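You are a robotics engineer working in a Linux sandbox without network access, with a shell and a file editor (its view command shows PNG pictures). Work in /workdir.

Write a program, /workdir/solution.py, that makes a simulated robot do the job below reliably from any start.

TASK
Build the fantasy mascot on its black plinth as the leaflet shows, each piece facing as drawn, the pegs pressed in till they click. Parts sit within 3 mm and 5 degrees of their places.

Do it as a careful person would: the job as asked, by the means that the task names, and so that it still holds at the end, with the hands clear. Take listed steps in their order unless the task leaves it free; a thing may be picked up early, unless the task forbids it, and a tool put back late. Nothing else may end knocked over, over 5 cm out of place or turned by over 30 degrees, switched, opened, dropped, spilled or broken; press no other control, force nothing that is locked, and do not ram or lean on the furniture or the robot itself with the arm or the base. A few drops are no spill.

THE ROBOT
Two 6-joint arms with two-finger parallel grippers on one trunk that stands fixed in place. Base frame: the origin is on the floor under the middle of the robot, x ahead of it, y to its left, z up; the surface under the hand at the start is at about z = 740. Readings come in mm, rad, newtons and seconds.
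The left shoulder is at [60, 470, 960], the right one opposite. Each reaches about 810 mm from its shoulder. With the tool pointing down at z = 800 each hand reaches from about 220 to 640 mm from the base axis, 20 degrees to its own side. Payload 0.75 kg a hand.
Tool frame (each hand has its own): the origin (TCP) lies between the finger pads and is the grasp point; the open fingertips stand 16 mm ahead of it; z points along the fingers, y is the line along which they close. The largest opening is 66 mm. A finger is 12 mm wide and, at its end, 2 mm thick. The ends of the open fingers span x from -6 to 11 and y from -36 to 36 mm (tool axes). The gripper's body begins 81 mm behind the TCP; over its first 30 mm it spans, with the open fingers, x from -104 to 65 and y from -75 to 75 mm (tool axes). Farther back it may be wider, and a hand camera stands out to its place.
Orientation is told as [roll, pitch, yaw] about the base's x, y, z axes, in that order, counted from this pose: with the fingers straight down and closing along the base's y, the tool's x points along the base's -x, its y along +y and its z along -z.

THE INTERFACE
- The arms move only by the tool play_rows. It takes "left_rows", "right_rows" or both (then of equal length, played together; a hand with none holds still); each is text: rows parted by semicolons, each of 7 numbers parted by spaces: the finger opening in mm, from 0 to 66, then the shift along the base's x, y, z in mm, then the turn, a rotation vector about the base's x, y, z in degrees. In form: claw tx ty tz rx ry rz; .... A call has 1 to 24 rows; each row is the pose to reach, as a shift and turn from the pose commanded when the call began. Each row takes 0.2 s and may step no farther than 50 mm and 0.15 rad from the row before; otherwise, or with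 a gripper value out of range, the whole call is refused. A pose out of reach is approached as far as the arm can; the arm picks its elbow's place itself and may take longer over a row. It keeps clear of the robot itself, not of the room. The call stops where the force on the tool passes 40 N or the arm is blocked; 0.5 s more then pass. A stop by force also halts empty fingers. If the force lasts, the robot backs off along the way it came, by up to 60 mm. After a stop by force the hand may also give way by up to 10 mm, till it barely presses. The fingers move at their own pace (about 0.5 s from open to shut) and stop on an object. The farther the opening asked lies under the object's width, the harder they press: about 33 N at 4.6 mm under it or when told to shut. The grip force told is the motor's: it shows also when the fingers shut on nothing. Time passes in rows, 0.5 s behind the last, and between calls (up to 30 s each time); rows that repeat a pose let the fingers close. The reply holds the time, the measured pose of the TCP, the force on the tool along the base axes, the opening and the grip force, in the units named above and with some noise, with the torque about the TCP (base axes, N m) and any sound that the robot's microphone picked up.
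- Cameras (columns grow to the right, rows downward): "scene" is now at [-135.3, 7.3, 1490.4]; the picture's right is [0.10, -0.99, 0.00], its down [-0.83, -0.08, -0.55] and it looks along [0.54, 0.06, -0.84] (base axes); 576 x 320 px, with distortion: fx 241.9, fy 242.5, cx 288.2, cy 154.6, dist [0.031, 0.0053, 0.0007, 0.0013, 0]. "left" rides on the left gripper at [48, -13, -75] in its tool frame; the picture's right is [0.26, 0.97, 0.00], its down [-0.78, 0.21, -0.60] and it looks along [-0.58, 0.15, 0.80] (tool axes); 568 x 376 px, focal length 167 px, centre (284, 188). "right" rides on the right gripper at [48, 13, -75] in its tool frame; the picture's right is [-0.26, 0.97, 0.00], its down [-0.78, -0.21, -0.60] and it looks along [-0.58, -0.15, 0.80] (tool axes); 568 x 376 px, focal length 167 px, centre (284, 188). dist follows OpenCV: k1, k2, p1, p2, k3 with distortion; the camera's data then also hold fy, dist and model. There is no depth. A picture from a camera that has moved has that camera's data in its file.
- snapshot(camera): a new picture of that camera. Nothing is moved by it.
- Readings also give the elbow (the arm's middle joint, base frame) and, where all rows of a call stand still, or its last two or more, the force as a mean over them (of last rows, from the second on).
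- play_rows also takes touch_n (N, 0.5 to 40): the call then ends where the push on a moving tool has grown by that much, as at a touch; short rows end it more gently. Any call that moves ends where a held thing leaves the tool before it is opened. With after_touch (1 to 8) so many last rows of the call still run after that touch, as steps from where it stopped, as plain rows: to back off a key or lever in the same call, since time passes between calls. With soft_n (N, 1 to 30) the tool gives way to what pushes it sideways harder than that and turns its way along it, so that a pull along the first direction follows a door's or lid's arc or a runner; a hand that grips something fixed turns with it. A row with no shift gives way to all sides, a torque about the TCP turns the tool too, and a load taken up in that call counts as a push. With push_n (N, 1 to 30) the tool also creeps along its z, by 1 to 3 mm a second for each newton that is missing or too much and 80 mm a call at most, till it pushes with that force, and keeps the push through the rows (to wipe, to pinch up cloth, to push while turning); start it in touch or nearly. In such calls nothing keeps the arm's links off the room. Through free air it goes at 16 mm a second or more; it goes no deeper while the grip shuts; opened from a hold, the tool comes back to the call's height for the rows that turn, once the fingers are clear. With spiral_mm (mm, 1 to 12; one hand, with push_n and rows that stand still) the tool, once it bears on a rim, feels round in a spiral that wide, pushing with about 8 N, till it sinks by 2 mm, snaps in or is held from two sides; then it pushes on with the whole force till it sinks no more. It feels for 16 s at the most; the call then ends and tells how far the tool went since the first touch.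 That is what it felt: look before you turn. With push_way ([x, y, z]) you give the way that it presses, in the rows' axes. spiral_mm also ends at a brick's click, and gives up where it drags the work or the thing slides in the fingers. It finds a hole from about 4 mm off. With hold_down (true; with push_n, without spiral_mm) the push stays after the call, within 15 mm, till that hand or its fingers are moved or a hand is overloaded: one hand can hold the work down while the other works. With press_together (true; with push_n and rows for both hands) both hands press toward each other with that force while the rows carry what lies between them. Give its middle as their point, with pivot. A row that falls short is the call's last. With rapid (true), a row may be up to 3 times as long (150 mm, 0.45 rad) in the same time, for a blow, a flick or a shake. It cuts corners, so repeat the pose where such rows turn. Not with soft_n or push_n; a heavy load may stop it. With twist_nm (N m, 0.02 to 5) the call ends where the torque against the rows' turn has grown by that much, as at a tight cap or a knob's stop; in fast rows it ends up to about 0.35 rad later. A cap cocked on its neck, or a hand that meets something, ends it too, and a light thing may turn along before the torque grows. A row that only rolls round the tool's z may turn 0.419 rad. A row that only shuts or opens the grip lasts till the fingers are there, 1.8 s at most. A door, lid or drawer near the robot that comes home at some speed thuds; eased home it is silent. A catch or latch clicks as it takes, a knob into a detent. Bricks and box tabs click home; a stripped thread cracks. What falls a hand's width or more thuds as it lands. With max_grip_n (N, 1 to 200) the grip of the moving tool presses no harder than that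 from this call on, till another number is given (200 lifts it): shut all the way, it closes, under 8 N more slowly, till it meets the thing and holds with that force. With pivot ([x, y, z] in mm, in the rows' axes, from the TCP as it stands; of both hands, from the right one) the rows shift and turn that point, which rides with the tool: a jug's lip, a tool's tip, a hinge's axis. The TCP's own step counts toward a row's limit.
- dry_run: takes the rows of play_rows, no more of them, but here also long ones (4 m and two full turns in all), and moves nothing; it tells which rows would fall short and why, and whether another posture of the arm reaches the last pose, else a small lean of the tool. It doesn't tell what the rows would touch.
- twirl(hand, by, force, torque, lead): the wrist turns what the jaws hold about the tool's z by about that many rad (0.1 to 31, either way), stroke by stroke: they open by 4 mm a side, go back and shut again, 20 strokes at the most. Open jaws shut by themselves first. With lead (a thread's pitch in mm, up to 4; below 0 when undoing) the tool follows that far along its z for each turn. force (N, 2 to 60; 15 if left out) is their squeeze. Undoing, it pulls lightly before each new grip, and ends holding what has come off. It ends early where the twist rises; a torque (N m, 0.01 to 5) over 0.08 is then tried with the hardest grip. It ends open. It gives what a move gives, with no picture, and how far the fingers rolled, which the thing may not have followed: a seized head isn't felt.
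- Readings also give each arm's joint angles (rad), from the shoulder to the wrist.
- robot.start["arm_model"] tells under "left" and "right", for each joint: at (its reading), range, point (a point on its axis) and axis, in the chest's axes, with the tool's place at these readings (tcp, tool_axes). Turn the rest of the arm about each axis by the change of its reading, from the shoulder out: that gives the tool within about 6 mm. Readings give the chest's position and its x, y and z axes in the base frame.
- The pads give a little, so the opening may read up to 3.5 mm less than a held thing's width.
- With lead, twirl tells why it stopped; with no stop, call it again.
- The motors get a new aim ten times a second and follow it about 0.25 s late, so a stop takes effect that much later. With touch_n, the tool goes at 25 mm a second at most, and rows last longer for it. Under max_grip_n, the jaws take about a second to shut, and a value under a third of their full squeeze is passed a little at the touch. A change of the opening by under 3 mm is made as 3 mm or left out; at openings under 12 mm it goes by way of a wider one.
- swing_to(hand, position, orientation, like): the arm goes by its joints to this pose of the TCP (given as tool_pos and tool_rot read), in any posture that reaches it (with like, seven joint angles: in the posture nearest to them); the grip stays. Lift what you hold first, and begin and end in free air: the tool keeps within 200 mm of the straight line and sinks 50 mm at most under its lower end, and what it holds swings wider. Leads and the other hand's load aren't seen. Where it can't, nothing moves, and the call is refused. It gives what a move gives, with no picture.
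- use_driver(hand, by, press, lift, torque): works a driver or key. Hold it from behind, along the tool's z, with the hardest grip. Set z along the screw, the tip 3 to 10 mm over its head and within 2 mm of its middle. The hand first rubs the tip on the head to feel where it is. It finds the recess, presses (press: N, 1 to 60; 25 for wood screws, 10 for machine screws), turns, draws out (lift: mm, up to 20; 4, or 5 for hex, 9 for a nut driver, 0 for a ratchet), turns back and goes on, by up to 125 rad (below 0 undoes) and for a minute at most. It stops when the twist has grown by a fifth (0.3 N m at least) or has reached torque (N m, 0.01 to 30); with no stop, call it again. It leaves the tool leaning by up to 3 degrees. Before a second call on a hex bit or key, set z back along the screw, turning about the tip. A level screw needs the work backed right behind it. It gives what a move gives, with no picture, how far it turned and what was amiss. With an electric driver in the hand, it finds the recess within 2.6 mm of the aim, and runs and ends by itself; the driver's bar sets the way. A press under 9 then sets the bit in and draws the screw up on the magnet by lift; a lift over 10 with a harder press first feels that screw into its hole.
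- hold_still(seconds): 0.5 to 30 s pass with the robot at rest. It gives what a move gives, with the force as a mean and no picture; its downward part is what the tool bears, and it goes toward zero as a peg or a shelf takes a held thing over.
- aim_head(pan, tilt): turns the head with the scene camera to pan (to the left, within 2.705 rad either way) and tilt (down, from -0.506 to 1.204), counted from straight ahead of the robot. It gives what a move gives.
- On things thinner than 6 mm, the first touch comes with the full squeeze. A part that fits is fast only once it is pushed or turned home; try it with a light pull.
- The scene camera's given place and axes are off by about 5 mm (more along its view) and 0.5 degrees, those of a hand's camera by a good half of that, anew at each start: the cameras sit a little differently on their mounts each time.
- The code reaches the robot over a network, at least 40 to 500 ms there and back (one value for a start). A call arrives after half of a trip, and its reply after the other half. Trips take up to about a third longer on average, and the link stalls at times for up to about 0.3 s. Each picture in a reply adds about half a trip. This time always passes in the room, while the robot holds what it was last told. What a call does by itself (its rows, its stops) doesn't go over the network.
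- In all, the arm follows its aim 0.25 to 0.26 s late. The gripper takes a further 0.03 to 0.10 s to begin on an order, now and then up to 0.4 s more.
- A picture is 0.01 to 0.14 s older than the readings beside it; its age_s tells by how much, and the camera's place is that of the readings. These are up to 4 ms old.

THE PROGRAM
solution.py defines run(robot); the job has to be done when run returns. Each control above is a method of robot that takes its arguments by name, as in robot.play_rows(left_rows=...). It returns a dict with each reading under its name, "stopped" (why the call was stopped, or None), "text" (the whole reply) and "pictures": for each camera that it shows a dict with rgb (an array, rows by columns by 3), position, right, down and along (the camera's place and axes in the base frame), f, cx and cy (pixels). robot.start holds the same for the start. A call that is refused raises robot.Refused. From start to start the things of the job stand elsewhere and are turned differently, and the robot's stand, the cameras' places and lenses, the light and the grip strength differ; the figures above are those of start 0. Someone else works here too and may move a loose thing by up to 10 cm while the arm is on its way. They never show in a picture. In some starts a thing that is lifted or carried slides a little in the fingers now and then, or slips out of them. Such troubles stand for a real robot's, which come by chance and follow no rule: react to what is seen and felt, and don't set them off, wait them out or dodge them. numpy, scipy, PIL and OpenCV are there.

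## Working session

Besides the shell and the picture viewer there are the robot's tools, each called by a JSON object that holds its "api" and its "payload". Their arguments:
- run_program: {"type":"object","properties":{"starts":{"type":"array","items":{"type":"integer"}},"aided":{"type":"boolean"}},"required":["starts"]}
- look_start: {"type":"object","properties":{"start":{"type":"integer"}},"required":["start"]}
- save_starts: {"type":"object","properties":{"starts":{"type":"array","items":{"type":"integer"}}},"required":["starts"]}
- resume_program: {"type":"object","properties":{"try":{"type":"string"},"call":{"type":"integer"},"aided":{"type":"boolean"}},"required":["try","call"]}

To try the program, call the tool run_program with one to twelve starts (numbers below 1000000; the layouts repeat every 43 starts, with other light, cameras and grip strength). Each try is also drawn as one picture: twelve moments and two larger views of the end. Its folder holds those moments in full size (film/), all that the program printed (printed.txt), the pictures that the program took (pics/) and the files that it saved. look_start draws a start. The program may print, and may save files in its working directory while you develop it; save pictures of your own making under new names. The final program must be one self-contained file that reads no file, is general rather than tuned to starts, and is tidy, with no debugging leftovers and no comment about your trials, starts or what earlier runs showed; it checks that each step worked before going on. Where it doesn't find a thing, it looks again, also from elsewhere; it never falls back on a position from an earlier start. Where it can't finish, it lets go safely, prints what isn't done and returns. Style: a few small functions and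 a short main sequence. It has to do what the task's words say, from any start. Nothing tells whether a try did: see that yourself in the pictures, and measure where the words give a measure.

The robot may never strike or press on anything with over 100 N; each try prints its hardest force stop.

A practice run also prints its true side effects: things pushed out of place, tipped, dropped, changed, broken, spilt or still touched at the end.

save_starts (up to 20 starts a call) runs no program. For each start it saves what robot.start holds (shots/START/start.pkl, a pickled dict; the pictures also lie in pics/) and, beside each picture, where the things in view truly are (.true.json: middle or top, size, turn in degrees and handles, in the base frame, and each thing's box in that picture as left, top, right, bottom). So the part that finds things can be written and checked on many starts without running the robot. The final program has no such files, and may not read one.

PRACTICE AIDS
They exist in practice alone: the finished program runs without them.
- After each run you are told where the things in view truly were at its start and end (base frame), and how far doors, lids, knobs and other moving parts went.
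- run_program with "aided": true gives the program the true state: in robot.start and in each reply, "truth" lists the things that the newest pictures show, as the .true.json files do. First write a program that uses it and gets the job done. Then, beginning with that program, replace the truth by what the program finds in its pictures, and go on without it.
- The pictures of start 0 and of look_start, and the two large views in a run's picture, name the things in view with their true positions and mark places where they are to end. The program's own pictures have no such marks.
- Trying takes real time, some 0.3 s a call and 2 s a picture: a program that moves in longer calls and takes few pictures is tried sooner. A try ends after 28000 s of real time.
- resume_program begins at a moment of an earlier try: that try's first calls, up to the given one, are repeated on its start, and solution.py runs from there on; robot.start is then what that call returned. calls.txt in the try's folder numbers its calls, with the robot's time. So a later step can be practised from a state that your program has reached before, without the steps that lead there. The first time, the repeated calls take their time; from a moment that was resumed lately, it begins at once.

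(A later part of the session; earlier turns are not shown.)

```bash
cd /workdir; cat src/h_view.py src/i_find.py
```

```text
# ---------------------------------------------------------------- pictures

Fit = namedtuple('Fit', 'misfit pixels covariance frames')


class View:
    """A picture with the table's colour made grey, and the camera's pose."""

    def __init__(self, world, name, picture):
        self.world, self.f = world, picture['f']
        self.centre = np.array([picture['cx'], picture['cy']])
        self.image, self.levels = picture['rgb'], {}
        axes = Rotation.from_matrix(np.array([picture[k] for k in ('right', 'down', 'along')]).T).as_matrix()
        self.C = pose(axes, picture['position'])
        self.arm = next((arm for arm in world.arms if arm.name == name), None)
        if self.arm:
            self.arm.note_pose(self.C @ inv(lens(self.arm.side)))
            self.reading = self.arm.reading
            self.hands = [(arm, arm.reading, arm.opening) for arm in world.arms]
            self.recalibrate()
        else:
            K = np.array([[self.f, 0, self.centre[0]], [0, picture.get('fy', self.f), self.centre[1]], [0, 0, 1]])
            self.image = cv2.undistort(self.image, K, np.array(picture.get('dist', np.zeros(5))))
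        pixels = self.image[:150:3, ::3].reshape(-1, 3).astype(float)
        top = pixels.max(1)
        dull = (top - pixels.min(1) < .3 * top) & (top > 70) & (top < 245)
        greys = world.greys[name]
        if len(greys) < 15 and (dull.mean() > .3 or not greys):
            greys.append(np.median(pixels[dull], 0))
        self.gain = (150 / np.median(greys, 0)).astype(np.float32)

    def recalibrate(self):
        self.tool = chain(self.arm.side, self.reading + self.arm.offset)[0]
        self.C = self.tool @ self.arm.lens

    def level(self, scale):
        image = self.image if scale == 1 else cv2.resize(self.image, None, fx=1 / scale, fy=1 / scale,
                                                         interpolation=cv2.INTER_AREA)
        return image * self.gain

    def project(self, points):
        """Pixel places and depths of points in the base frame."""
        X = apply(inv(self.C), points)
        return X[..., :2] / np.maximum(X[..., 2:], 3) * self.f + self.centre - .5, X[..., 2]

    def sample(self, image, points, outside=0):
        """An image's values where a 2D array of points shows."""
        uv = self.project(points)[0].astype(np.float32)
        return cv2.remap(image, uv, None, cv2.INTER_LINEAR, borderValue=[outside] * 4)

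    def outline(self, corners):
        uv, depth = self.project(corners)
        if depth.max() < 5:
            return None
        return cv2.convexHull(np.clip(uv, -9000, 9000).round().astype(np.int32))

    def front(self, without=()):
        """For each pixel, the depth of the nearest thing that is known to be there."""
        front = np.full(self.image.shape[:2], 1e4, np.float32)
        solids = []
        for arm, reading, opening in self.hands if self.arm else ():
            tool = chain(arm.side, reading + arm.offset)[0]
            solids += [apply(tool, solid) for solid in hand_solids(opening)[:-3 if arm is self.arm else None]]
        for depth, solid in sorted(((self.project(s)[1].mean(), s) for s in solids), key=lambda pair: -pair[0]):
            if depth > 0:
                cv2.fillConvexPoly(front, self.outline(solid), float(depth) - 4)
        rows, columns = np.ogrid[:front.shape[0], :front.shape[1]]
        a, b, c = self.C[2, :3]
        fall = -(a * (columns + .5 - self.centre[0]) + b * (rows + .5 - self.centre[1])) / self.f - c
        decks = np.zeros(front.shape, np.uint8)
        for corners in self.world.decks():
            cv2.fillConvexPoly(decks, self.outline(corners), 1) if self.outline(corners) is not None else None
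        depth = (self.C[2, 3] - DECK + 2) / np.maximum(fall, 1e-3)
        front = np.where(decks > 0, np.minimum(front, depth), front).astype(np.float32)
        for thing in self.world.things[1:]:
            if thing not in without:
                self.cover(front, thing)
        return front

    def step(self, thing, pixels):
        """The spacing of a model's points at which they lie about so many pixels apart."""
        depth = self.project(thing.points(4.)[::5])[1]
        depth = max(np.percentile(depth, 20), 45)
        return float(2 ** (np.round(2 * np.log2(depth / self.f * pixels)) / 2))

    def cover(self, front, thing):
        h, w = front.shape
        uv, depth = self.project(thing.points(4.))
        if not ((depth > 10) & (np.abs(uv - [w / 2, h / 2]) < [w / 2, h / 2]).all(1)).any():
            return
        uv, depth = self.project(thing.points(min(self.step(thing, 2), 4.)))
        u, v = uv.round().astype(int).T
        i = (depth > 10) & (u >= 0) & (u < w) & (v >= 0) & (v < h)
        nearest = np.full(h * w, 1e4, np.float32)
        np.minimum.at(nearest, v[i] * w + u[i], depth[i])
        np.minimum(front, shrink(nearest.reshape(h, w), 4), out=front)


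def snapshot(world, name):
    return View(world, name, world.robot.snapshot(camera=name)['pictures'][name])


def fit(groups, views, spread, scales=(2, 2, 1, 1, 1), sway=(1., .005), hidden=None):
    """Moves groups of things, each as one, till they match the views.

    spread (mm, rad) tells for each group how far off it may be, sway the same for the cameras.
    Returns for each group its misfit and the information on its pose, taken at its first thing.
    """
    n = len(groups)
    frames = [group[0].T @ shift(*cloud(group[0].kind, 4.)[0].mean(0)) for group in groups]
    priors = block_diag(*[weight(*s) for s in spread], *[weight(*sway)] * len(views))
    fronts = {(view, thing): hidden[v] if hidden else view.front([thing])
              for v, view in enumerate(views) for group in groups for thing in group}
    total, cameras = np.zeros(len(priors)), [view.C for view in views]
    for scale in scales:
        H, g, sums = priors.copy(), -priors @ total, np.zeros((n, 2))
        for (k, group), (v, view) in product(enumerate(groups), enumerate(views)):
            for thing in group:
                T = inv(cameras[v]) @ thing.T
                size = np.ptp(cloud(thing.kind, 4.)[0], axis=0).max() / max(norm(T[:3, 3]), 40)
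                level = min(scale * (2 if size > 1.1 else 1), 4)
                model = cloud(thing.kind, view.step(thing, .65 * level))
                found = compare(view, fronts[view, thing], model, T, level, thing.kind != 'plinth')
                if found:
                    J = np.zeros((6, len(priors)))
                    J[:, 6 * k:6 * k + 6] = adjoint(inv(thing.T) @ frames[k])
                    J[:, 6 * (n + v):6 * (n + v) + 6] = -adjoint(inv(T))
                    H, g = H + J.T @ found[0] @ J, g + J.T @ found[1]
                    sums[k] += found[2] * found[3], found[3]
        step = 1.3 * np.linalg.solve(H, g)
        total += step
        moves = step_pose(step.reshape(-1, 6))
        for k, group in enumerate(groups):
            for thing in group:
                thing.T = frames[k] @ moves[k] @ inv(frames[k]) @ thing.T
            frames[k] = frames[k] @ moves[k]
        cameras = [C @ move for C, move in zip(cameras, moves[n:])]
    return Fit(np.where(sums[:, 1] > 0, sums[:, 0] / np.maximum(sums[:, 1], 1), 1), sums[:, 1], inv(H), frames)
# ---------------------------------------------------------------- finding the plinth, the leaflet and the racks

RANDOM = np.random.default_rng(0)
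REACH = np.array([[150., -680.], [800., 680.]])
LEAN = .5
# The leaflet's brightness in squares of 20 mm.
LEAFLET = ('755555655666699999999', '788767776887688868988', '888878778866899889989', '764486668646875789789',
           '734674447655876688569', '788876787667665577688', '688768876887687877888', '887887878856897989799',
           '886887578747896988699', '887886468877785787588', '676678877788766567778', '886888833688860122007',
           '864888852588832222217', '874788842388850122107', '766778866777775555557')


def upright(places, z):
    """Poses for rows of x, y and yaw."""
    places = np.asarray(places, float)
    return pose(spin(2, places[..., 2]), np.concatenate([places[..., :2], np.full_like(places[..., :1], z)], -1))


def likeness(view, image, points, values, poses):
    """Correlation of a flat pattern with the picture; the image's last channel tells where it may be used."""
    scores = []
    for i in range(0, len(poses), 2000):
        seen = view.sample(image, apply(poses[i:i + 2000], points))
        seen, used = seen[..., :-1], seen[..., -1:]
        a, b = ((c - (c * used).sum(1, keepdims=True) / (used.sum(1, keepdims=True) + 1)) * used for c in (seen, values))
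        total = (a * b).sum((1, 2)) / np.sqrt((a * a).sum((1, 2)) * (b * b).sum((1, 2)) + 1)
        scores.append(total * np.sqrt(used.mean((1, 2))))
    return np.concatenate(scores)


def find_flat(view, points, values, z, low, high, count):
    """The best pose of a pattern that stands at height z, within bounds on x, y and yaw, and its score."""
    image = view.level(1) if values.shape[1] == 3 else view.level(1).mean(2)
    sigma = 6 * view.f / max(view.project(np.r_[np.add(low, high)[:2] / 2, z])[1], 100)
    free = view.front(view.world.things) > 100
    image = np.dstack([blur(image, max(sigma - .7, .5)), free]).astype(np.float32)
    places = RANDOM.uniform(low, high, (count, 3))
    for spread in (1, .6, .3, .15, 0):
        scores = likeness(view, image, points, values.astype(np.float32), upright(places, z))
        best = places[np.argsort(-scores)[:40]]
        places = np.r_[best, np.repeat(best, 12, 0) + RANDOM.normal(size=(480, 3)) * spread * np.array([8, 8, .08])]
    return upright(best[0], z), scores.max()


def find_plinth(view, near=None):
    points, _, colours = cloud('plinth', 9.)
    if near is None:
        return find_flat(view, points, colours, DECK, [*REACH[0], -np.pi], [*REACH[1], np.pi], 40000)
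    place, leeway = np.r_[near[:2, 3], np.arctan2(near[1, 0], near[0, 0])], np.array([60, 60, .2])
    return find_flat(view, points, colours, DECK, place - leeway, place + leeway, 800)


def find_leaflet(view):
    """The pose of the leaflet's lower edge, with x leading away from its face."""
    up, left = np.mgrid[290:0:-20, 200:-201:-20].reshape(2, -1)
    points = np.c_[up * np.sin(LEAN), left, up * np.cos(LEAN)]
    values = 25. * np.array([list(row) for row in LEAFLET], int).reshape(-1, 1)
    return find_flat(view, points, values, TABLE + 2, [400, -500, -.5], [1000, 500, .5], 20000)


def leaflet_corners(T):
    profile = np.array([[-6, 0, -5], [200, 0, -5], [305 * np.sin(LEAN) - 6, 0, 272], [200, 0, 272]])
    return apply(T, np.r_[profile + [0, 218, 0], profile - [0, 218, 0]])


def table_grid(step, z):
    x, y = np.mgrid[REACH[0, 0]:REACH[1, 0]:step, REACH[0, 1]:REACH[1, 1]:step]
    return np.dstack([x, y, np.full_like(x, z)])


def wooden(image):
    hue, saturation, value = cv2.split(cv2.cvtColor(image, cv2.COLOR_RGB2HSV))
    return (hue > 18) & (hue < 46) & (saturation > .17) & (saturation < .58) & (value > 60)


def find_racks(views):
    """Outlines of the areas at the racks' height that are wood in the pictures."""
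    grid = table_grid(2., DECK)
    wood, other = np.zeros((2,) + grid.shape[:2], np.float32)
    for view in views:
        image = blur(view.level(1), 1)
        free = (view.front(view.world.things) > 100) & (grow(vivid(image), 3) == 0)
        shares = view.sample(np.dstack([wooden(image) & free, free]).astype(np.float32), grid)
        shares *= (view.project(grid)[1] > 50)[..., None]
        wood, other = wood + shares[..., 0], other + shares[..., 1] - shares[..., 0]
    mask = ((wood > 1.5) & (other < .25 * wood)).astype(np.uint8)
    mask = grow(shrink(shrink(grow(mask, 5), 5), 9), 9)
    racks = []
    for contour in cv2.findContours(mask, cv2.RETR_EXTERNAL, cv2.CHAIN_APPROX_NONE)[0]:
        if cv2.contourArea(contour) > 2500:
            corners = cv2.boxPoints(cv2.minAreaRect(contour))[:, ::-1] * 2 + REACH[0]
            racks.append(np.c_[corners, [DECK] * 4])
    return racks


# ---------------------------------------------------------------- calibration

Sighting = namedtuple('Sighting', 'view thing seen whiten')


def sighting(view, thing, scales=(2, 2, 1, 1)):
    """A thing's pose in one camera's frame, with the matrix that scales its errors; None if it doesn't match."""
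    before = thing.T
    result = fit([[thing]], [view], [(20, .2)], scales, sway=(.35, .002))
    seen, thing.T = inv(view.C) @ thing.T, before
    if result.misfit[0] < .24 and result.pixels[0] > 500:
        to_middle = adjoint(inv(result.frames[0]) @ view.C @ seen)
        return Sighting(view, thing, seen, np.linalg.inv(np.linalg.cholesky(result.covariance[:6, :6])) @ to_middle)


def calibrate(world, sightings):
    """Finds the joint offsets, camera mounts and poses of things that agree best with the sightings."""
    things = list(dict.fromkeys(s.thing for s in sightings))
    starts = [thing.T for thing in things]
    expected = np.tile([.015] * 3 + [.035] * 3 + [1.8] * 3 + [.004] * 3, 2)

    def errors(x):
        for arm, values in zip(world.arms, (x[:24] * expected).reshape(2, 2, 6)):
            arm.offset, arm.mount = values
        for thing, T, step in zip(things, starts, x[24:].reshape(-1, 6) * [1, 1, 1, .01, .01, .01]):
            thing.T = T @ step_pose(step)
        out = [x[:24], (world.plinth.T[2] - [0, 0, 1, DECK])[[0, 1, 3]] / [.001, .001, .3]]
        for s in sightings:
            s.view.recalibrate()
            error = s.whiten @ step_of(inv(s.view.C @ s.seen) @ s.thing.T)
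            out.append(error / (1 + error @ error / 40) ** .25)
        return np.concatenate(out)

    known = np.concatenate([np.r_[arm.offset, arm.mount] for arm in world.arms]) / expected
    result = least_squares(errors, np.r_[known, np.zeros(6 * len(things))], method='lm', ftol=1e-4)
    return norm(errors(result.x)[27:].reshape(-1, 6))
```

```bash
cd /workdir; cat src/j_search.py src/l_survey.py
```

```text
# ---------------------------------------------------------------- finding the pieces

PAINTS = ('purple', 'pink', 'yellow', 'orange', 'teal', 'green', 'red', 'blue')


def tint(colours):
    """Colours without their brightness."""
    colours = np.asarray(colours, np.float32)
    return colours / (colours.sum(-1, keepdims=True) + 20)


def vivid(image):
    hue, saturation, value = cv2.split(cv2.cvtColor(image, cv2.COLOR_RGB2HSV))
    least = np.where((hue > 20) & (hue < 55), .6, .3)
    return ((saturation > least) & (saturation * value > 20)).astype(np.uint8)


class Mask:
    """What a view shows of coloured things that are not yet accounted for."""

    def __init__(self, view, without=()):
        world = view.world
        self.view, self.front = view, view.front(without)
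        self.open = view.front(world.things)
        for thing in world.things[1:]:
            if thing not in without:
                self.account_for(thing)
        for corners in (apply(world.plinth.T, box((-98, 60), (-33, 33), [0])), leaflet_corners(world.leaflet)):
            if view.outline(corners) is not None:
                cv2.fillConvexPoly(self.open, view.outline(corners), 0)
        image = view.level(1)
        mask = vivid(blur(image, .6))
        self.paint = np.zeros_like(mask)
        self.paint[mask > 0] = norm(tint(image[mask > 0])[:, None] - tint([COLOUR[p] for p in PAINTS])).argmin(1) + 1
        self.tint = tint(blur(image * mask[..., None], 2) / (blur(mask.astype(np.float32), 2)[..., None] + .01))
        mask = shrink(grow(mask, 5), 5)
        outside, inside = (cv2.distanceTransform(m, cv2.DIST_L2, 3) for m in (1 - mask, mask))
        self.gap = (outside - inside + mask - .5).astype(np.float32)

    def account_for(self, thing):
        depth = np.full_like(self.front, 1e4)
        self.view.cover(depth, thing)
        self.open[depth < 1e4] = 0
        np.minimum(self.front, depth, out=self.front)


def paint_maps(masks):
    """For layers over the table, their grid and how well the views agree on each paint there."""
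    layers = []
    for z in (747, 757, 768, 780, 800, 820):
        grid = table_grid(3., z)
        hits, looks = np.zeros(grid.shape[:2] + (len(PAINTS) + 1,), np.float32), np.zeros(grid.shape[:2], np.float32)
        for mask in masks:
            uv, depth = mask.view.project(grid)
            u, v = np.moveaxis(uv.round().astype(int), -1, 0)
            i, j = np.nonzero((depth > 40) & (norm(grid - mask.view.C[:3, 3]) < 450) & (u >= 0) & (v >= 0)
                              & (u < mask.open.shape[1]) & (v < mask.open.shape[0]))
            seen = mask.open[v[i, j], u[i, j]] > depth[i, j] - 2
            i, j = i[seen], j[seen]
            hits[i, j, mask.paint[v[i, j], u[i, j]]] += 1
            looks[i, j] += 1
        solid = (looks > 1) * (1 - (hits[..., 0] + .3) / (looks + .3)) ** 2
        layers.append((grid, hits[..., 1:] * (solid / (looks + .3))[..., None]))
    return layers


def seeds(layers, paint, size):
    """Places with a patch of a paint of about a size, the clearest first."""
    found = []
    for grid, shares in layers:
        area = blur(shares[..., PAINTS.index(paint)], size / 3) * (1 - (grid[0, 0, 2] - TABLE) / 250)
        for i, j in zip(*np.nonzero((area == grow(area, 9)) & (area > .025))):
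            found.append((area[i, j], grid[i, j]))
    kept = []
    for _, place in sorted(found, key=lambda pair: -pair[0]):
        if all(norm((place - other) * [1, 1, .4]) > 15 + size for other in kept):
            kept.append(place)
    return kept


@lru_cache
def sketch(kind):
    """A few rings of points of a piece, their normals and mean tints, and the corners that it can rest on."""
    part = part_of(kind)
    points, normals = facets(skin(part, np.linspace(0, 1, 28)[:, None], np.linspace(0, part['repeats'], 31)[None]))
    points, normals = (a.reshape(27, 30, 3)[[0, 3, 6, 9, 13, 17, 20, 23, 26], 1::3].reshape(-1, 3) for a in (points, normals))
    fine, _, colours = cloud(kind, 1.5)
    near = cKDTree(fine).query(points, 40)[1]
    coloured = vivid(colours[None])[0][near][..., None]
    tints = tint((colours[near] * coloured).sum(1) / (coloured.sum(1) + .01))
    corners = cloud(kind, 4.)[0]
    return points.astype(np.float32), unit(normals).astype(np.float32), tints, corners[ConvexHull(corners).vertices]


def roughness(kind, masks, poses):
    """How badly poses of a piece match the coloured patches."""
    points, normals, tints, _ = sketch(kind)
    total, count = 0, 1
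    for mask in masks:
        T = (inv(mask.view.C) @ poses).astype(np.float32)
        X = apply(T, points)
        facing = ((X * (normals @ np.swapaxes(T[:, :3, :3], 1, 2))).sum(2) < 0).reshape(-1, 9, 10)
        rim = (facing != np.roll(facing, 1, 2)) | (facing != np.roll(facing, -1, 2))
        scale = np.maximum(X[..., 2], 5) / np.float32(mask.view.f)
        uv = X[..., :2] / scale[..., None] + (mask.view.centre - .5).astype(np.float32)
        gap, front, colour = (cv2.remap(a, uv, None, cv2.INTER_NEAREST) for a in (mask.gap, mask.open, mask.tint))
        seen = front > X[..., 2] - 3
        gap = np.where(gap > 0, np.minimum(gap * scale, 7), np.minimum(-gap * scale, 4) * rim.reshape(gap.shape))
        off = np.minimum(((colour - tints) ** 2).sum(2) * 120, 6) * facing.reshape(gap.shape)
        total, count = total + ((gap ** 2 + off) * seen + 5 * ~seen).sum(1), count + 90
    return total / count


@lru_cache
def attitudes(kind):
    """Orientations to start a search from: all in which the piece can lie or stand, and random ones."""
    corners = sketch(kind)[3]
    hull = ConvexHull(corners).equations
    heights = -(hull[:, :3] @ cloud(kind, 4.)[0].mean(0) + hull[:, 3])
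    ups = [UP]
    for down in hull[np.argsort(heights), :3]:
        if len(ups) < 5 and max(np.array(ups) @ -down) < .8:
            ups.append(-down)
    lying = [Rotation.align_vectors([UP], [up])[0].as_matrix() for up in ups]
    lying = (spin(2, np.arange(30) * np.pi / 15)[:, None] @ np.array(lying)).reshape(-1, 3, 3)
    return np.r_[lying, lying, Rotation.random(500, 0).as_matrix()]


def guesses(kind, masks, place, count=5):
    """Poses of a piece near a place that match the patches, each unlike the better ones."""
    middle, corners = sketch(kind)[0].mean(0), sketch(kind)[3]
    R = attitudes(kind)
    size = norm(corners - middle).max()
    p = place + RANDOM.normal(size=(len(R), 3)) * size * .08
    p[::2, 2] = 0
    for shake, breadth in ((1, 40), (.8, 25), (.5, 15), (.3, 10), (.2, 8), (0, count)):
        p[:, 2] = np.maximum(p[:, 2], TABLE - (R[:, 2] @ (corners - middle).T).min(1) - 1)
        poses = pose(R, p - R @ middle)
        costs = roughness(kind, masks, poses)
        order, best = np.argsort(costs), []
        while len(order) and len(best) < breadth:
            best.append(order[0])
            order = order[(R[order] * R[order[0]]).sum((1, 2)) < 1 + 2 * np.cos(.6)]
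        R, p = np.repeat(R[best], 300 // breadth, 0), np.repeat(p[best], 300 // breadth, 0)
        noise = RANDOM.normal(size=(len(R), 6)) * shake * (np.arange(len(R)) % (300 // breadth) > 0)[:, None]
        noise *= RANDOM.uniform(.2, 1, (len(R), 1))
        R, p = turn(noise[:, 3:] * .25) @ R, p + noise[:, :3] * (2 + .12 * size)
    return [(costs[i], poses[i]) for i in best]


def best_views(masks, place, count):
    """The masks that show a place best: unhidden, near and from different sides."""
    around = place + box((-18, 18), (-18, 18), (4, 14))[None]
    worth = np.array([(mask.view.sample(mask.open, around) > mask.view.project(around)[1] - 3).mean() ** 2
                      * (mask.view.project(place)[1] > 40) / norm(place - mask.view.C[:3, 3]) for mask in masks])
    sights = unit(place - np.array([mask.view.C[:3, 3] for mask in masks]))
    chosen = []
    while len(chosen) < count and worth.max() > 4e-4:
        chosen.append(masks[worth.argmax()])
        worth = worth * np.minimum(norm(sights - sights[worth.argmax()]) * 2, 1)
    return chosen


def rests(thing):
    return TABLE - 6 < thing.points(4.)[:, 2].min() < DECK + 5


def identify(kinds, masks, place):
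    """The piece of one of these kinds that best explains the patch at a place, and its misfit."""
    masks = best_views(masks, place, 4)
    if len(masks) < 2:
        return None, 1
    views, fronts = [mask.view for mask in masks], [mask.front for mask in masks]
    options = [(cost, Thing(kind, T)) for kind in kinds for cost, T in guesses(kind, masks, place)]
    least = min(cost for cost, _ in options)
    things = [thing for cost, thing in sorted(options, key=lambda o: o[0])[:8] if cost < min(1.5 * least + 1, 9)]
    misfits = [1]
    for scales, kept in (((2, 2, 1), 4), ((1, 1, 1), 2), ((1, 1, 1), 1)):
        if things:
            misfits = [fit([[t]], views, [(10, .3)], scales, (1.2, .005), fronts).misfit[0] + (not rests(t)) for t in things]
            things = [things[i] for i in np.argsort(misfits)[:kept] if misfits[i] < min(misfits) * 1.5]
    say('   ', kinds, place, round(least, 1), np.sort(misfits).round(3), things and things[0].kind)  # DEV
    return (things[0], min(misfits)) if things else (None, 1)


def take_stock(world, views):
    """Finds the pieces that are missing from the world, the large ones first."""
    masks = [Mask(view) for view in views]
    layers = paint_maps(masks)
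    for paint, size, kinds in SORTS:
        for place in seeds(layers, paint, size)[:14]:
            wanted = [kind for kind in kinds if lacking(world, kind)]
            if wanted and all(norm(thing.points(4.) - place).min() > 9 for thing in world.things[1:]):
                thing, misfit = identify(wanted, masks, place)
                if misfit < .25:
                    world.things.append(thing)
                    for mask in masks:
                        mask.account_for(thing)


STOCK = {'front leg': 2, 'hind leg': 2, 'spine': 5}
SORTS = (('teal', 30, ['body']), ('green', 18, ['head']), ('pink', 14, ['left wing', 'right wing', 'tail']),
         ('purple', 12, ['front leg']), ('orange', 10, ['hind leg', 'flame']), ('yellow', 7, ['neck', 'spine']),
         ('blue', 8, ['left ear', 'right ear']), ('red', 8, ['left horn', 'right horn']))


def lacking(world, kind):
    return STOCK.get(kind, 1) - sum(thing.kind == kind for thing in world.things)
# ---------------------------------------------------------------- getting to know the room


def overview(world):
    """Finds the plinth and the leaflet with the head's camera."""
    for arm in world.arms:
        arm.resync()
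    follow({arm: np.array([arm.q, home(arm)]) for arm in world.arms})
    for pan, tilt in ((0, .75), (.15, .85), (-.15, .65)):
        world.robot.aim_head(pan=pan, tilt=tilt)
        view = snapshot(world, 'scene')
        (plinth, plinth_score), (leaflet, leaflet_score) = find_plinth(view), find_leaflet(view)
        if min(plinth_score, leaflet_score) > .7:
            world.things, world.leaflet = [Thing('plinth', plinth)], leaflet
            return
    raise Trouble('the plinth or the leaflet is not to be seen')


def calibrate_arms(world):
    """Each hand looks at the plinth from postures that differ as much as they can."""
    sightings = []
    for arm in world.arms:
        visited = [arm.q]
        for _ in range(12):
            count = sum(s.view.arm is arm for s in sightings)
            if count == 7:
                break
            q, _ = viewpoints(Obstacles(world), arm, world.plinth.T[:3, 3], (230, 330) if count < 2 else (200, 300), .8)
            T = chain(arm.side, q)[0]
            q = q[(placed(T, hand_balls(66.))[..., 2].min(1) > 885) & (np.abs(q[:, [3, 5]]).max(1) < 2.2)]
            news = np.min([norm((q - old) * [3, 3, 3, 1, 1.5, .6]) for old in visited], 0)
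            visited.append(q[np.argmax(news - .08 * effort(q, arm.q))])
            travel(world, arm, visited[-1])
            view = snapshot(world, arm.name)
            known = world.plinth.T
            world.plinth.T = find_plinth(view, known)[0]
            found = sighting(view, world.plinth, (4, 4, 4, 4, 2, 2, 1, 1))
            world.plinth.T = known
            if found:
                sightings.append(found)
                errors = calibrate(world, sightings)
        else:
            raise Trouble('the %s hand could not be calibrated' % arm.name)
        travel(world, arm, home(arm))
    say('calibration', errors.round(1), [(arm.offset, arm.mount) for arm in world.arms], world.plinth.T)  # DEV
    return sightings


def sweep(world):
    """Pictures of the whole table: each hand scans its half, first across and then outward."""
    stations = [(430, y, .25, -np.pi / 2) for y in (580, 490, 400, 310, 220, 130)]
    stations += [(x, y, (x - 220) / 520, 0) for x, y in ((500, 170), (430, 150), (360, 150), (290, 150),
                                                        (290, 420), (370, 420), (450, 420), (520, 420))]
    views = []
    for x, y, tilt, roll in stations:
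        ways = {}
        for arm in world.arms:
            obstacles = Obstacles(world, [arm.load])
            R = spin(1, -tilt) @ DOWN @ spin(2, roll * arm.side)
            q = joints_for(arm.side, pose(R, [[x - .3 * up, y * arm.side, 910 + up] for up in (0, 40, 80, 130)]))
            q = q[slack(q) > 0]
            q = q[obstacles.room(arm, q) > 20]
            way = route(obstacles, arm, q[0]) if len(q) else None
            if way is not None:
                ways[arm] = way
        if ways:
            follow(ways)
            views += [snapshot(world, arm.name) for arm in ways]
    return views
```

```bash
cd /workdir; cat src/k_move.py dev.py ts.py solution.py tru.py
```

```text
# ---------------------------------------------------------------- keeping clear


class Trouble(Exception):
    """A step did not work out."""


def placed(T, balls):
    """Balls (x, y, z, radius) carried by poses."""
    centres = apply(T, balls[..., :3])
    return np.concatenate([centres, np.broadcast_to(balls[..., 3:], centres.shape[:-1] + (1,))], -1)


def padded_hand(opening):
    """The hand's balls with a margin that grows away from the fingertips."""
    balls = hand_balls(opening)
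    balls[..., 3] += .035 * np.clip(10 - balls[..., 2], 0, 130)
    return balls


def forearm_balls(side, q):
    points = chain(side, q)[1]
    share = np.linspace(.15, 1, 6)[:, None]
    centres = points[..., 3:4, :] * (1 - share) + points[..., 2:3, :] * share
    return np.concatenate([centres, np.full_like(centres[..., :1], 38)], -1)


@lru_cache
def piece_balls(kind):
    points = cloud(kind, 3.)[0]
    points = points[np.unique(np.floor(points / (12 if kind == 'body' else 6)), axis=0, return_index=True)[1]]
    return np.c_[points, np.ones(len(points))]


def ball_skins(balls):
    skins = []
    for *centre, radius in balls:
        k = np.arange(int(min(8 + 4 * radius, 120))) + .5
        z = 1 - 2 * k / len(k)
        skins.append(centre + radius * np.c_[np.sqrt(1 - z * z) * np.cos(2.4 * k), np.sqrt(1 - z * z) * np.sin(2.4 * k), z])
    return np.vstack(skins)


class Obstacles:
    """The room as it is now, less some things and with some arms in it."""

    def __init__(self, world, without=(), arms=()):
        points = [thing.points() for thing in world.things[1:] if thing not in without]
        for arm in arms:
            points += [ball_skins(np.r_[placed(arm.tool, hand_balls(arm.claw if arm.load is None else arm.opening)),
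                                        forearm_balls(arm.side, arm.q)])]
        self.tree = cKDTree(np.vstack(points + [np.zeros((1, 3))]), balanced_tree=False)
        self.solids = [planes_of(np.r_[top, top - 100 * UP]) for top in world.decks()]
        self.solids.append(planes_of(leaflet_corners(world.leaflet)))

    def gaps(self, balls, limit, table=TABLE):
        """The least clearance of each set of balls, counted up to a limit."""
        centres, radii = balls[..., :3], balls[..., 3]
        gaps = centres[..., 2] - table
        for planes in self.solids:
            gaps = np.minimum(gaps, (centres @ planes[:, :3].T + planes[:, 3]).max(-1))
        for chosen in (radii < 6, (radii >= 6) & (radii < 20), radii >= 20):
            if chosen.any():
                near = self.tree.query(centres[chosen], distance_upper_bound=radii[chosen].max() + limit)[0]
                gaps[chosen] = np.minimum(gaps[chosen], near)
        return np.minimum((gaps - radii).min(-1), limit)

    def room(self, arm, q, limit=25):
        """The clearance of an arm and its load at joint angles."""
        T = chain(arm.side, q)[0]
        balls = padded_hand(arm.claw) if arm.load is None else np.r_[
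            padded_hand(arm.opening), placed(arm.grip, piece_balls(arm.load.kind))]
        return self.gaps(np.concatenate([placed(T, balls), forearm_balls(arm.side, q)], -2), limit)


def effort(q, other):
    """About how many rows a move between joint angles takes."""
    return norm((q - other) * [11, 11, 9, 5, 5, 5])


def route(obstacles, arm, goal):
    """A free way in joint space: straight, over the top, or by a random detour. None if there is none."""
    start, rise = arm.q, np.array([0, -1., 0, 0, 0, 0])
    ends = obstacles.room(arm, np.array([start, goal]))
    ways = [[start, start + a * rise, goal + b * rise, goal] for a, b in product((0, .1, .22, .4, .7), repeat=2)]
    for _ in range(150):
        a, b = RANDOM.normal(size=(2, 6)) * [.2, .2, .2, .5, .4, .5] * RANDOM.uniform(.2, 1.3)
        ways.append([start, np.clip(start + a + .15 * rise, LOWEST, HIGHEST),
                     np.clip(goal + b + .15 * rise, LOWEST, HIGHEST), goal])
    for way in sorted(np.array(ways), key=lambda way: effort(way[1:], way[:-1]).sum()):
        for pace in (1.5, .25):
            steps = row_steps(arm.side, way, pace)
            tips = chain(arm.side, np.r_[[start], steps])[0][:, :3, 3]
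            gone = np.cumsum(norm(np.diff(tips, axis=0)))
            needed = np.minimum(20, np.minimum(ends[0] + .2 * gone, ends[1] + .2 * (gone[-1] - gone)) - 4)
            if (obstacles.room(arm, steps) < needed).any():
                break
        else:
            return way


# ---------------------------------------------------------------- steering the soft arms

STIFFNESS = np.array([43., 265, 227, 10, 37, 10])


def lead(side, q, motion):
    """By how much the aims must lead the joints to make up for sag and for friction against a motion."""
    T, points, axes = chain(side, q)
    elbow, wrist = points[..., 2, :], points[..., 3, :]
    masses = (1, 7.8, .8 * elbow + .2 * points[..., 0, :]), (2, 7.4, .4 * elbow + .6 * wrist), (
        5, 8.8, wrist + 110 * T[..., :3, 2] - 8 * T[..., :3, 0])
    load = sum(force / 1000 * (np.cross(middle[..., None, :] - points, -UP) * axes).sum(-1) * (np.arange(6) <= last)
               for last, force, middle in masses)
    band = np.array([2.7, 4, 7.7, 4.3, 3.5, 3.5]) + np.array([0, 1.25, 0, 0, 0, 0]) * np.abs(load)
    return (band * np.tanh(motion / .002) - np.array([0, 2.35, 2.2, 9, 2, 0]) * load) / 1000


def aims_along(arm, way, pace=1.):
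    """The rows' aims that take an arm along a way of true joint angles."""
    dense = [np.linspace(a, b, 6)[1:] for a, b in zip(way, way[1:])]
    motion = np.repeat(np.diff(way, axis=0), 5, axis=0)
    dense = np.vstack(dense)
    aims = dense - arm.offset + lead(arm.side, dense, motion) + arm.trim
    return row_steps(arm.side, np.r_[[arm.aim], aims], pace)


def follow(ways, pace=1., still=False, **options):
    """Moves arms along their ways. With still, the aims end where friction holds the joints best."""
    aims = {arm: aims_along(arm, way, pace) for arm, way in ways.items()}
    if still:
        for arm, way in ways.items():
            middle = way[-1] - arm.offset + lead(arm.side, way[-1], 0) + arm.trim
            aims[arm] = np.r_[aims[arm], [aims[arm][-1]] * 2, [middle]]
    reply = play(aims, rest=0 if still else 1, **options)
    for arm, way in ways.items(): note_move(arm, way, still)  # DEV
    if reply['stopped']:
        for arm in ways:
            arm.resync()
        raise Trouble('the arm was stopped: %s' % reply['stopped'])
    return reply


def straight(arm, *poses):
    """The way on which the tool goes from pose to pose in straight lines."""
    way, here = [arm.q], arm.tool
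    for T in poses:
        count = int(norm(T[:3, 3] - here[:3, 3]) / 15) + 1
        step = step_of(inv(here) @ T)
        way += list(joints_for(arm.side, here @ step_pose(np.linspace(0, 1, count + 1)[1:, None] * step)))
        here = T
    if slack(np.array(way[1:])).min() < -.12 or np.abs(np.diff(way, axis=0)).max() > .6:
        raise Trouble('a pose is out of reach')
    return np.array(way)


def glide(arm, *poses, pace=.5, still=False, **options):
    return follow({arm: straight(arm, *poses)}, pace, still, **options)


def home(arm):
    return joints_for(arm.side, pose(spin(1, -.5) @ DOWN, [330, 480 * arm.side, 1010]))


def travel(world, arm, goal, still=False):
    """Takes an arm to joint angles on a free way; the other arm makes room if it has to."""
    way = route(Obstacles(world, [arm.load], [arm.other]), arm, goal)
    if way is None and effort(arm.other.q, home(arm.other)) > 1:
        aside = route(Obstacles(world, [arm.other.load], [arm]), arm.other, home(arm.other))
        if aside is not None:
            follow({arm.other: aside})
            way = route(Obstacles(world, [arm.load], [arm.other]), arm, goal)
    if way is None:
        raise Trouble('there is no free way')
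    arm.trim = np.zeros(6)
    follow({arm: way}, still=still)


def viewpoints(obstacles, arm, target, distances, lowest=.5, count=1500, room=18):
    """Free joint angles at which the camera has a point in the clear part of its picture, and the lines of sight."""
    bearing, height = RANDOM.uniform([-np.pi, np.sin(lowest)], [np.pi, 1], (count, 2)).T
    R = spin(2, bearing) @ spin(1, np.arccos(height)) @ DOWN @ spin(2, RANDOM.uniform(-np.pi, np.pi, count))
    sight = R @ unit(np.array([-.1, .05 * arm.side, 1]))
    eye = target - sight * RANDOM.uniform(*distances, (count, 1))
    q = joints_for(arm.side, pose(R, eye - R @ arm.lens[:3, 3]))
    keep = np.flatnonzero(slack(q) > .05)
    keep = keep[obstacles.room(arm, q[keep], room + 1) > room]
    return q[keep], sight[keep]
import glob,pickle,sys,time,os
for _f in sorted(glob.glob(os.environ.get('SRC','/workdir/src')+'/[a-y]_*.py')): exec(compile(open(_f).read(),_f,'exec'))
def show(im,f='a'): cv2.imwrite(f'/workdir/v/{f}.png',np.ascontiguousarray(np.clip(im,0,255).astype(np.uint8)[...,::-1]))
def sheet(ims,n):
    ims=list(ims); ims+=[ims[0]*0]*(-len(ims)%n); return np.vstack([np.hstack(ims[i:i+n]) for i in range(0,len(ims),n)])
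def crop(im,c,r,out):
    s=out/(2*r); M=np.array([[s,0,out/2-s*c[0]],[0,s,out/2-s*c[1]]]); return cv2.warpAffine(im,M,(out,out),flags=cv2.INTER_CUBIC)
np.set_printoptions(precision=3,suppress=True,linewidth=170)
LOG=[];MOVES=[];VIEWS=[]
def say(*a):
    with open('say.txt','a') as f: print('[%.0f %.0f]'%(CLOCK[0],time.process_time()),*a,file=f)
CLOCK=[0,0]
def note_move(arm,way,still): MOVES.append((arm.name,np.array(way),arm.aim,arm.q,arm.offset,arm.trim,still,arm.load and arm.load.kind,CLOCK[0]))
_snapshot=snapshot
def snapshot(world,name):
    v=_snapshot(world,name);v.index=len(VIEWS);v.call=CLOCK[1];VIEWS.append(v);return v
class Spy:
    def __init__(s,r): s.r=r;s.start=r.start
    def __getattr__(s,n):
        def call(**k):
            o=getattr(s.r,n)(**k);CLOCK[1]+=1
            if 't' in o: CLOCK[0]=o['t']
            return o
        return call
def dump(obj,name):
    w=obj[0];r=w.robot;w.robot=None
    for a in w.arms: a.robot=None
    import io
    class P(pickle.Pickler):
        def persistent_id(s,o): return o.__name__ if isinstance(o,type) and globals().get(o.__name__) is o and o.__module__==__name__ else None
    with open(name,'wb') as f: P(f).dump(obj)
    w.robot=r
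    for a in w.arms: a.robot=r
def undump(name):
    class U(pickle.Unpickler):
        def persistent_load(s,n): return globals()[n]
    return U(open(name,'rb')).load()
NAME={'front leg':'front leg','big hind leg':'hind leg','ruffed neck':'neck','curved tail':'tail','tail flame':'flame','back spine':'spine','mascot head':'head','mascot body':'body','mascot plinth':'plinth'}
def describe(t):
    p=cloud(t.kind,2.)[0];c=apply(t.T,(p.min(0)+p.max(0))/2)
    return '%s %s yaw %.0f tilt %.0f low %.1f'%(t.kind,c.round(1),np.degrees(np.arctan2(t.T[1,0],t.T[0,0])),np.degrees(np.arccos(np.clip(t.T[2,2],-1,1))),t.points()[:,2].min())
def overlay(v,t,size=200,pad=1.):
    v.hook=lambda L:(L['image'],L['expected']*(.5+.5*L['free'][...,None]));o=compare(v,v.front([t]),cloud(t.kind,v.step(t,.6)),inv(v.C)@t.T,1,t.kind!='plinth');v.hook=None
    if o is None: return [np.zeros((size,size,3),np.uint8)]*2
    h,w=o[0].shape[:2];return [crop(np.clip(a*1.3,0,255).astype(np.uint8),(w/2,h/2),max(h,w)/2*pad,size) for a in o[:2]]
# test the piece search on saved surveys
import dev,tru,cProfile,pstats
from dev import *
V_='-v' in sys.argv
dev.say=print if V_ else lambda *a:0
for run in [a for a in sys.argv[1:] if a[0]!='-']:
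    w,S,V,M,_=undump(f'runs/{run}/survey.pkl');t0=time.time();w.things=w.things[:1];n=int(run.split('start')[1])%43
    pr=cProfile.Profile()
    if '-p' in sys.argv: pr.enable()
    w.racks=find_racks(V);take_stock(w,V+[s.view for s in S]);pr.disable();print(run,'%.0f s'%(time.time()-t0),len(w.things),'missing',[k for _,_,ks in SORTS for k in ks if lacking(w,k)],len(w.racks))
    if '-p' in sys.argv: pstats.Stats(pr).sort_stats('cumtime').print_stats(28)
    TT=[t for t in tru.things(n) if NAME.get(t['name'],t['name']).replace('right','left') in PARTS]
    for t in w.things[1:]:
        u=min(TT,key=lambda u:norm(t.middle-u['centre']));yaw=np.degrees(np.arctan2(t.T[1,0],t.T[0,0]));tilt=np.degrees(np.arccos(np.clip(t.T[2,2],-1,1)))
        if norm(t.middle-u['centre'])>25:
            if V_ or t.kind.split()[-1] not in('horn','ear','flame'): print('   ?',describe(t))
        elif NAME.get(u['name'],u['name'])!=t.kind or abs((yaw-u['yaw']+180)%360-180)*np.hypot(t.T[0,0],t.T[1,0])>6 or abs(tilt-u['tilt'])>6: print('   BAD',describe(t),u['name'],u['centre'],u['yaw'],u['tilt'])
    dump((w,V+[s.view for s in S]),f'/tmp/w{n}.pkl')
import sys; sys.path.insert(0,'/workdir')
from dev import *
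def run(robot):
    w=World(Spy(robot));S=V=None
    try:
        overview(w);S=calibrate_arms(w);V=sweep(w);say('done')
    finally: dump((w,S,V,MOVES,VIEWS),'survey.pkl')
import json
def things(s):
    th={}
    for c in ['scene','left','right']:
        for t in json.load(open(f'shots/{s}/pics/000_{c}.true.json'))['things']:
            th[(t['name'],tuple(t['centre']))]=t
    return list(th.values())
```

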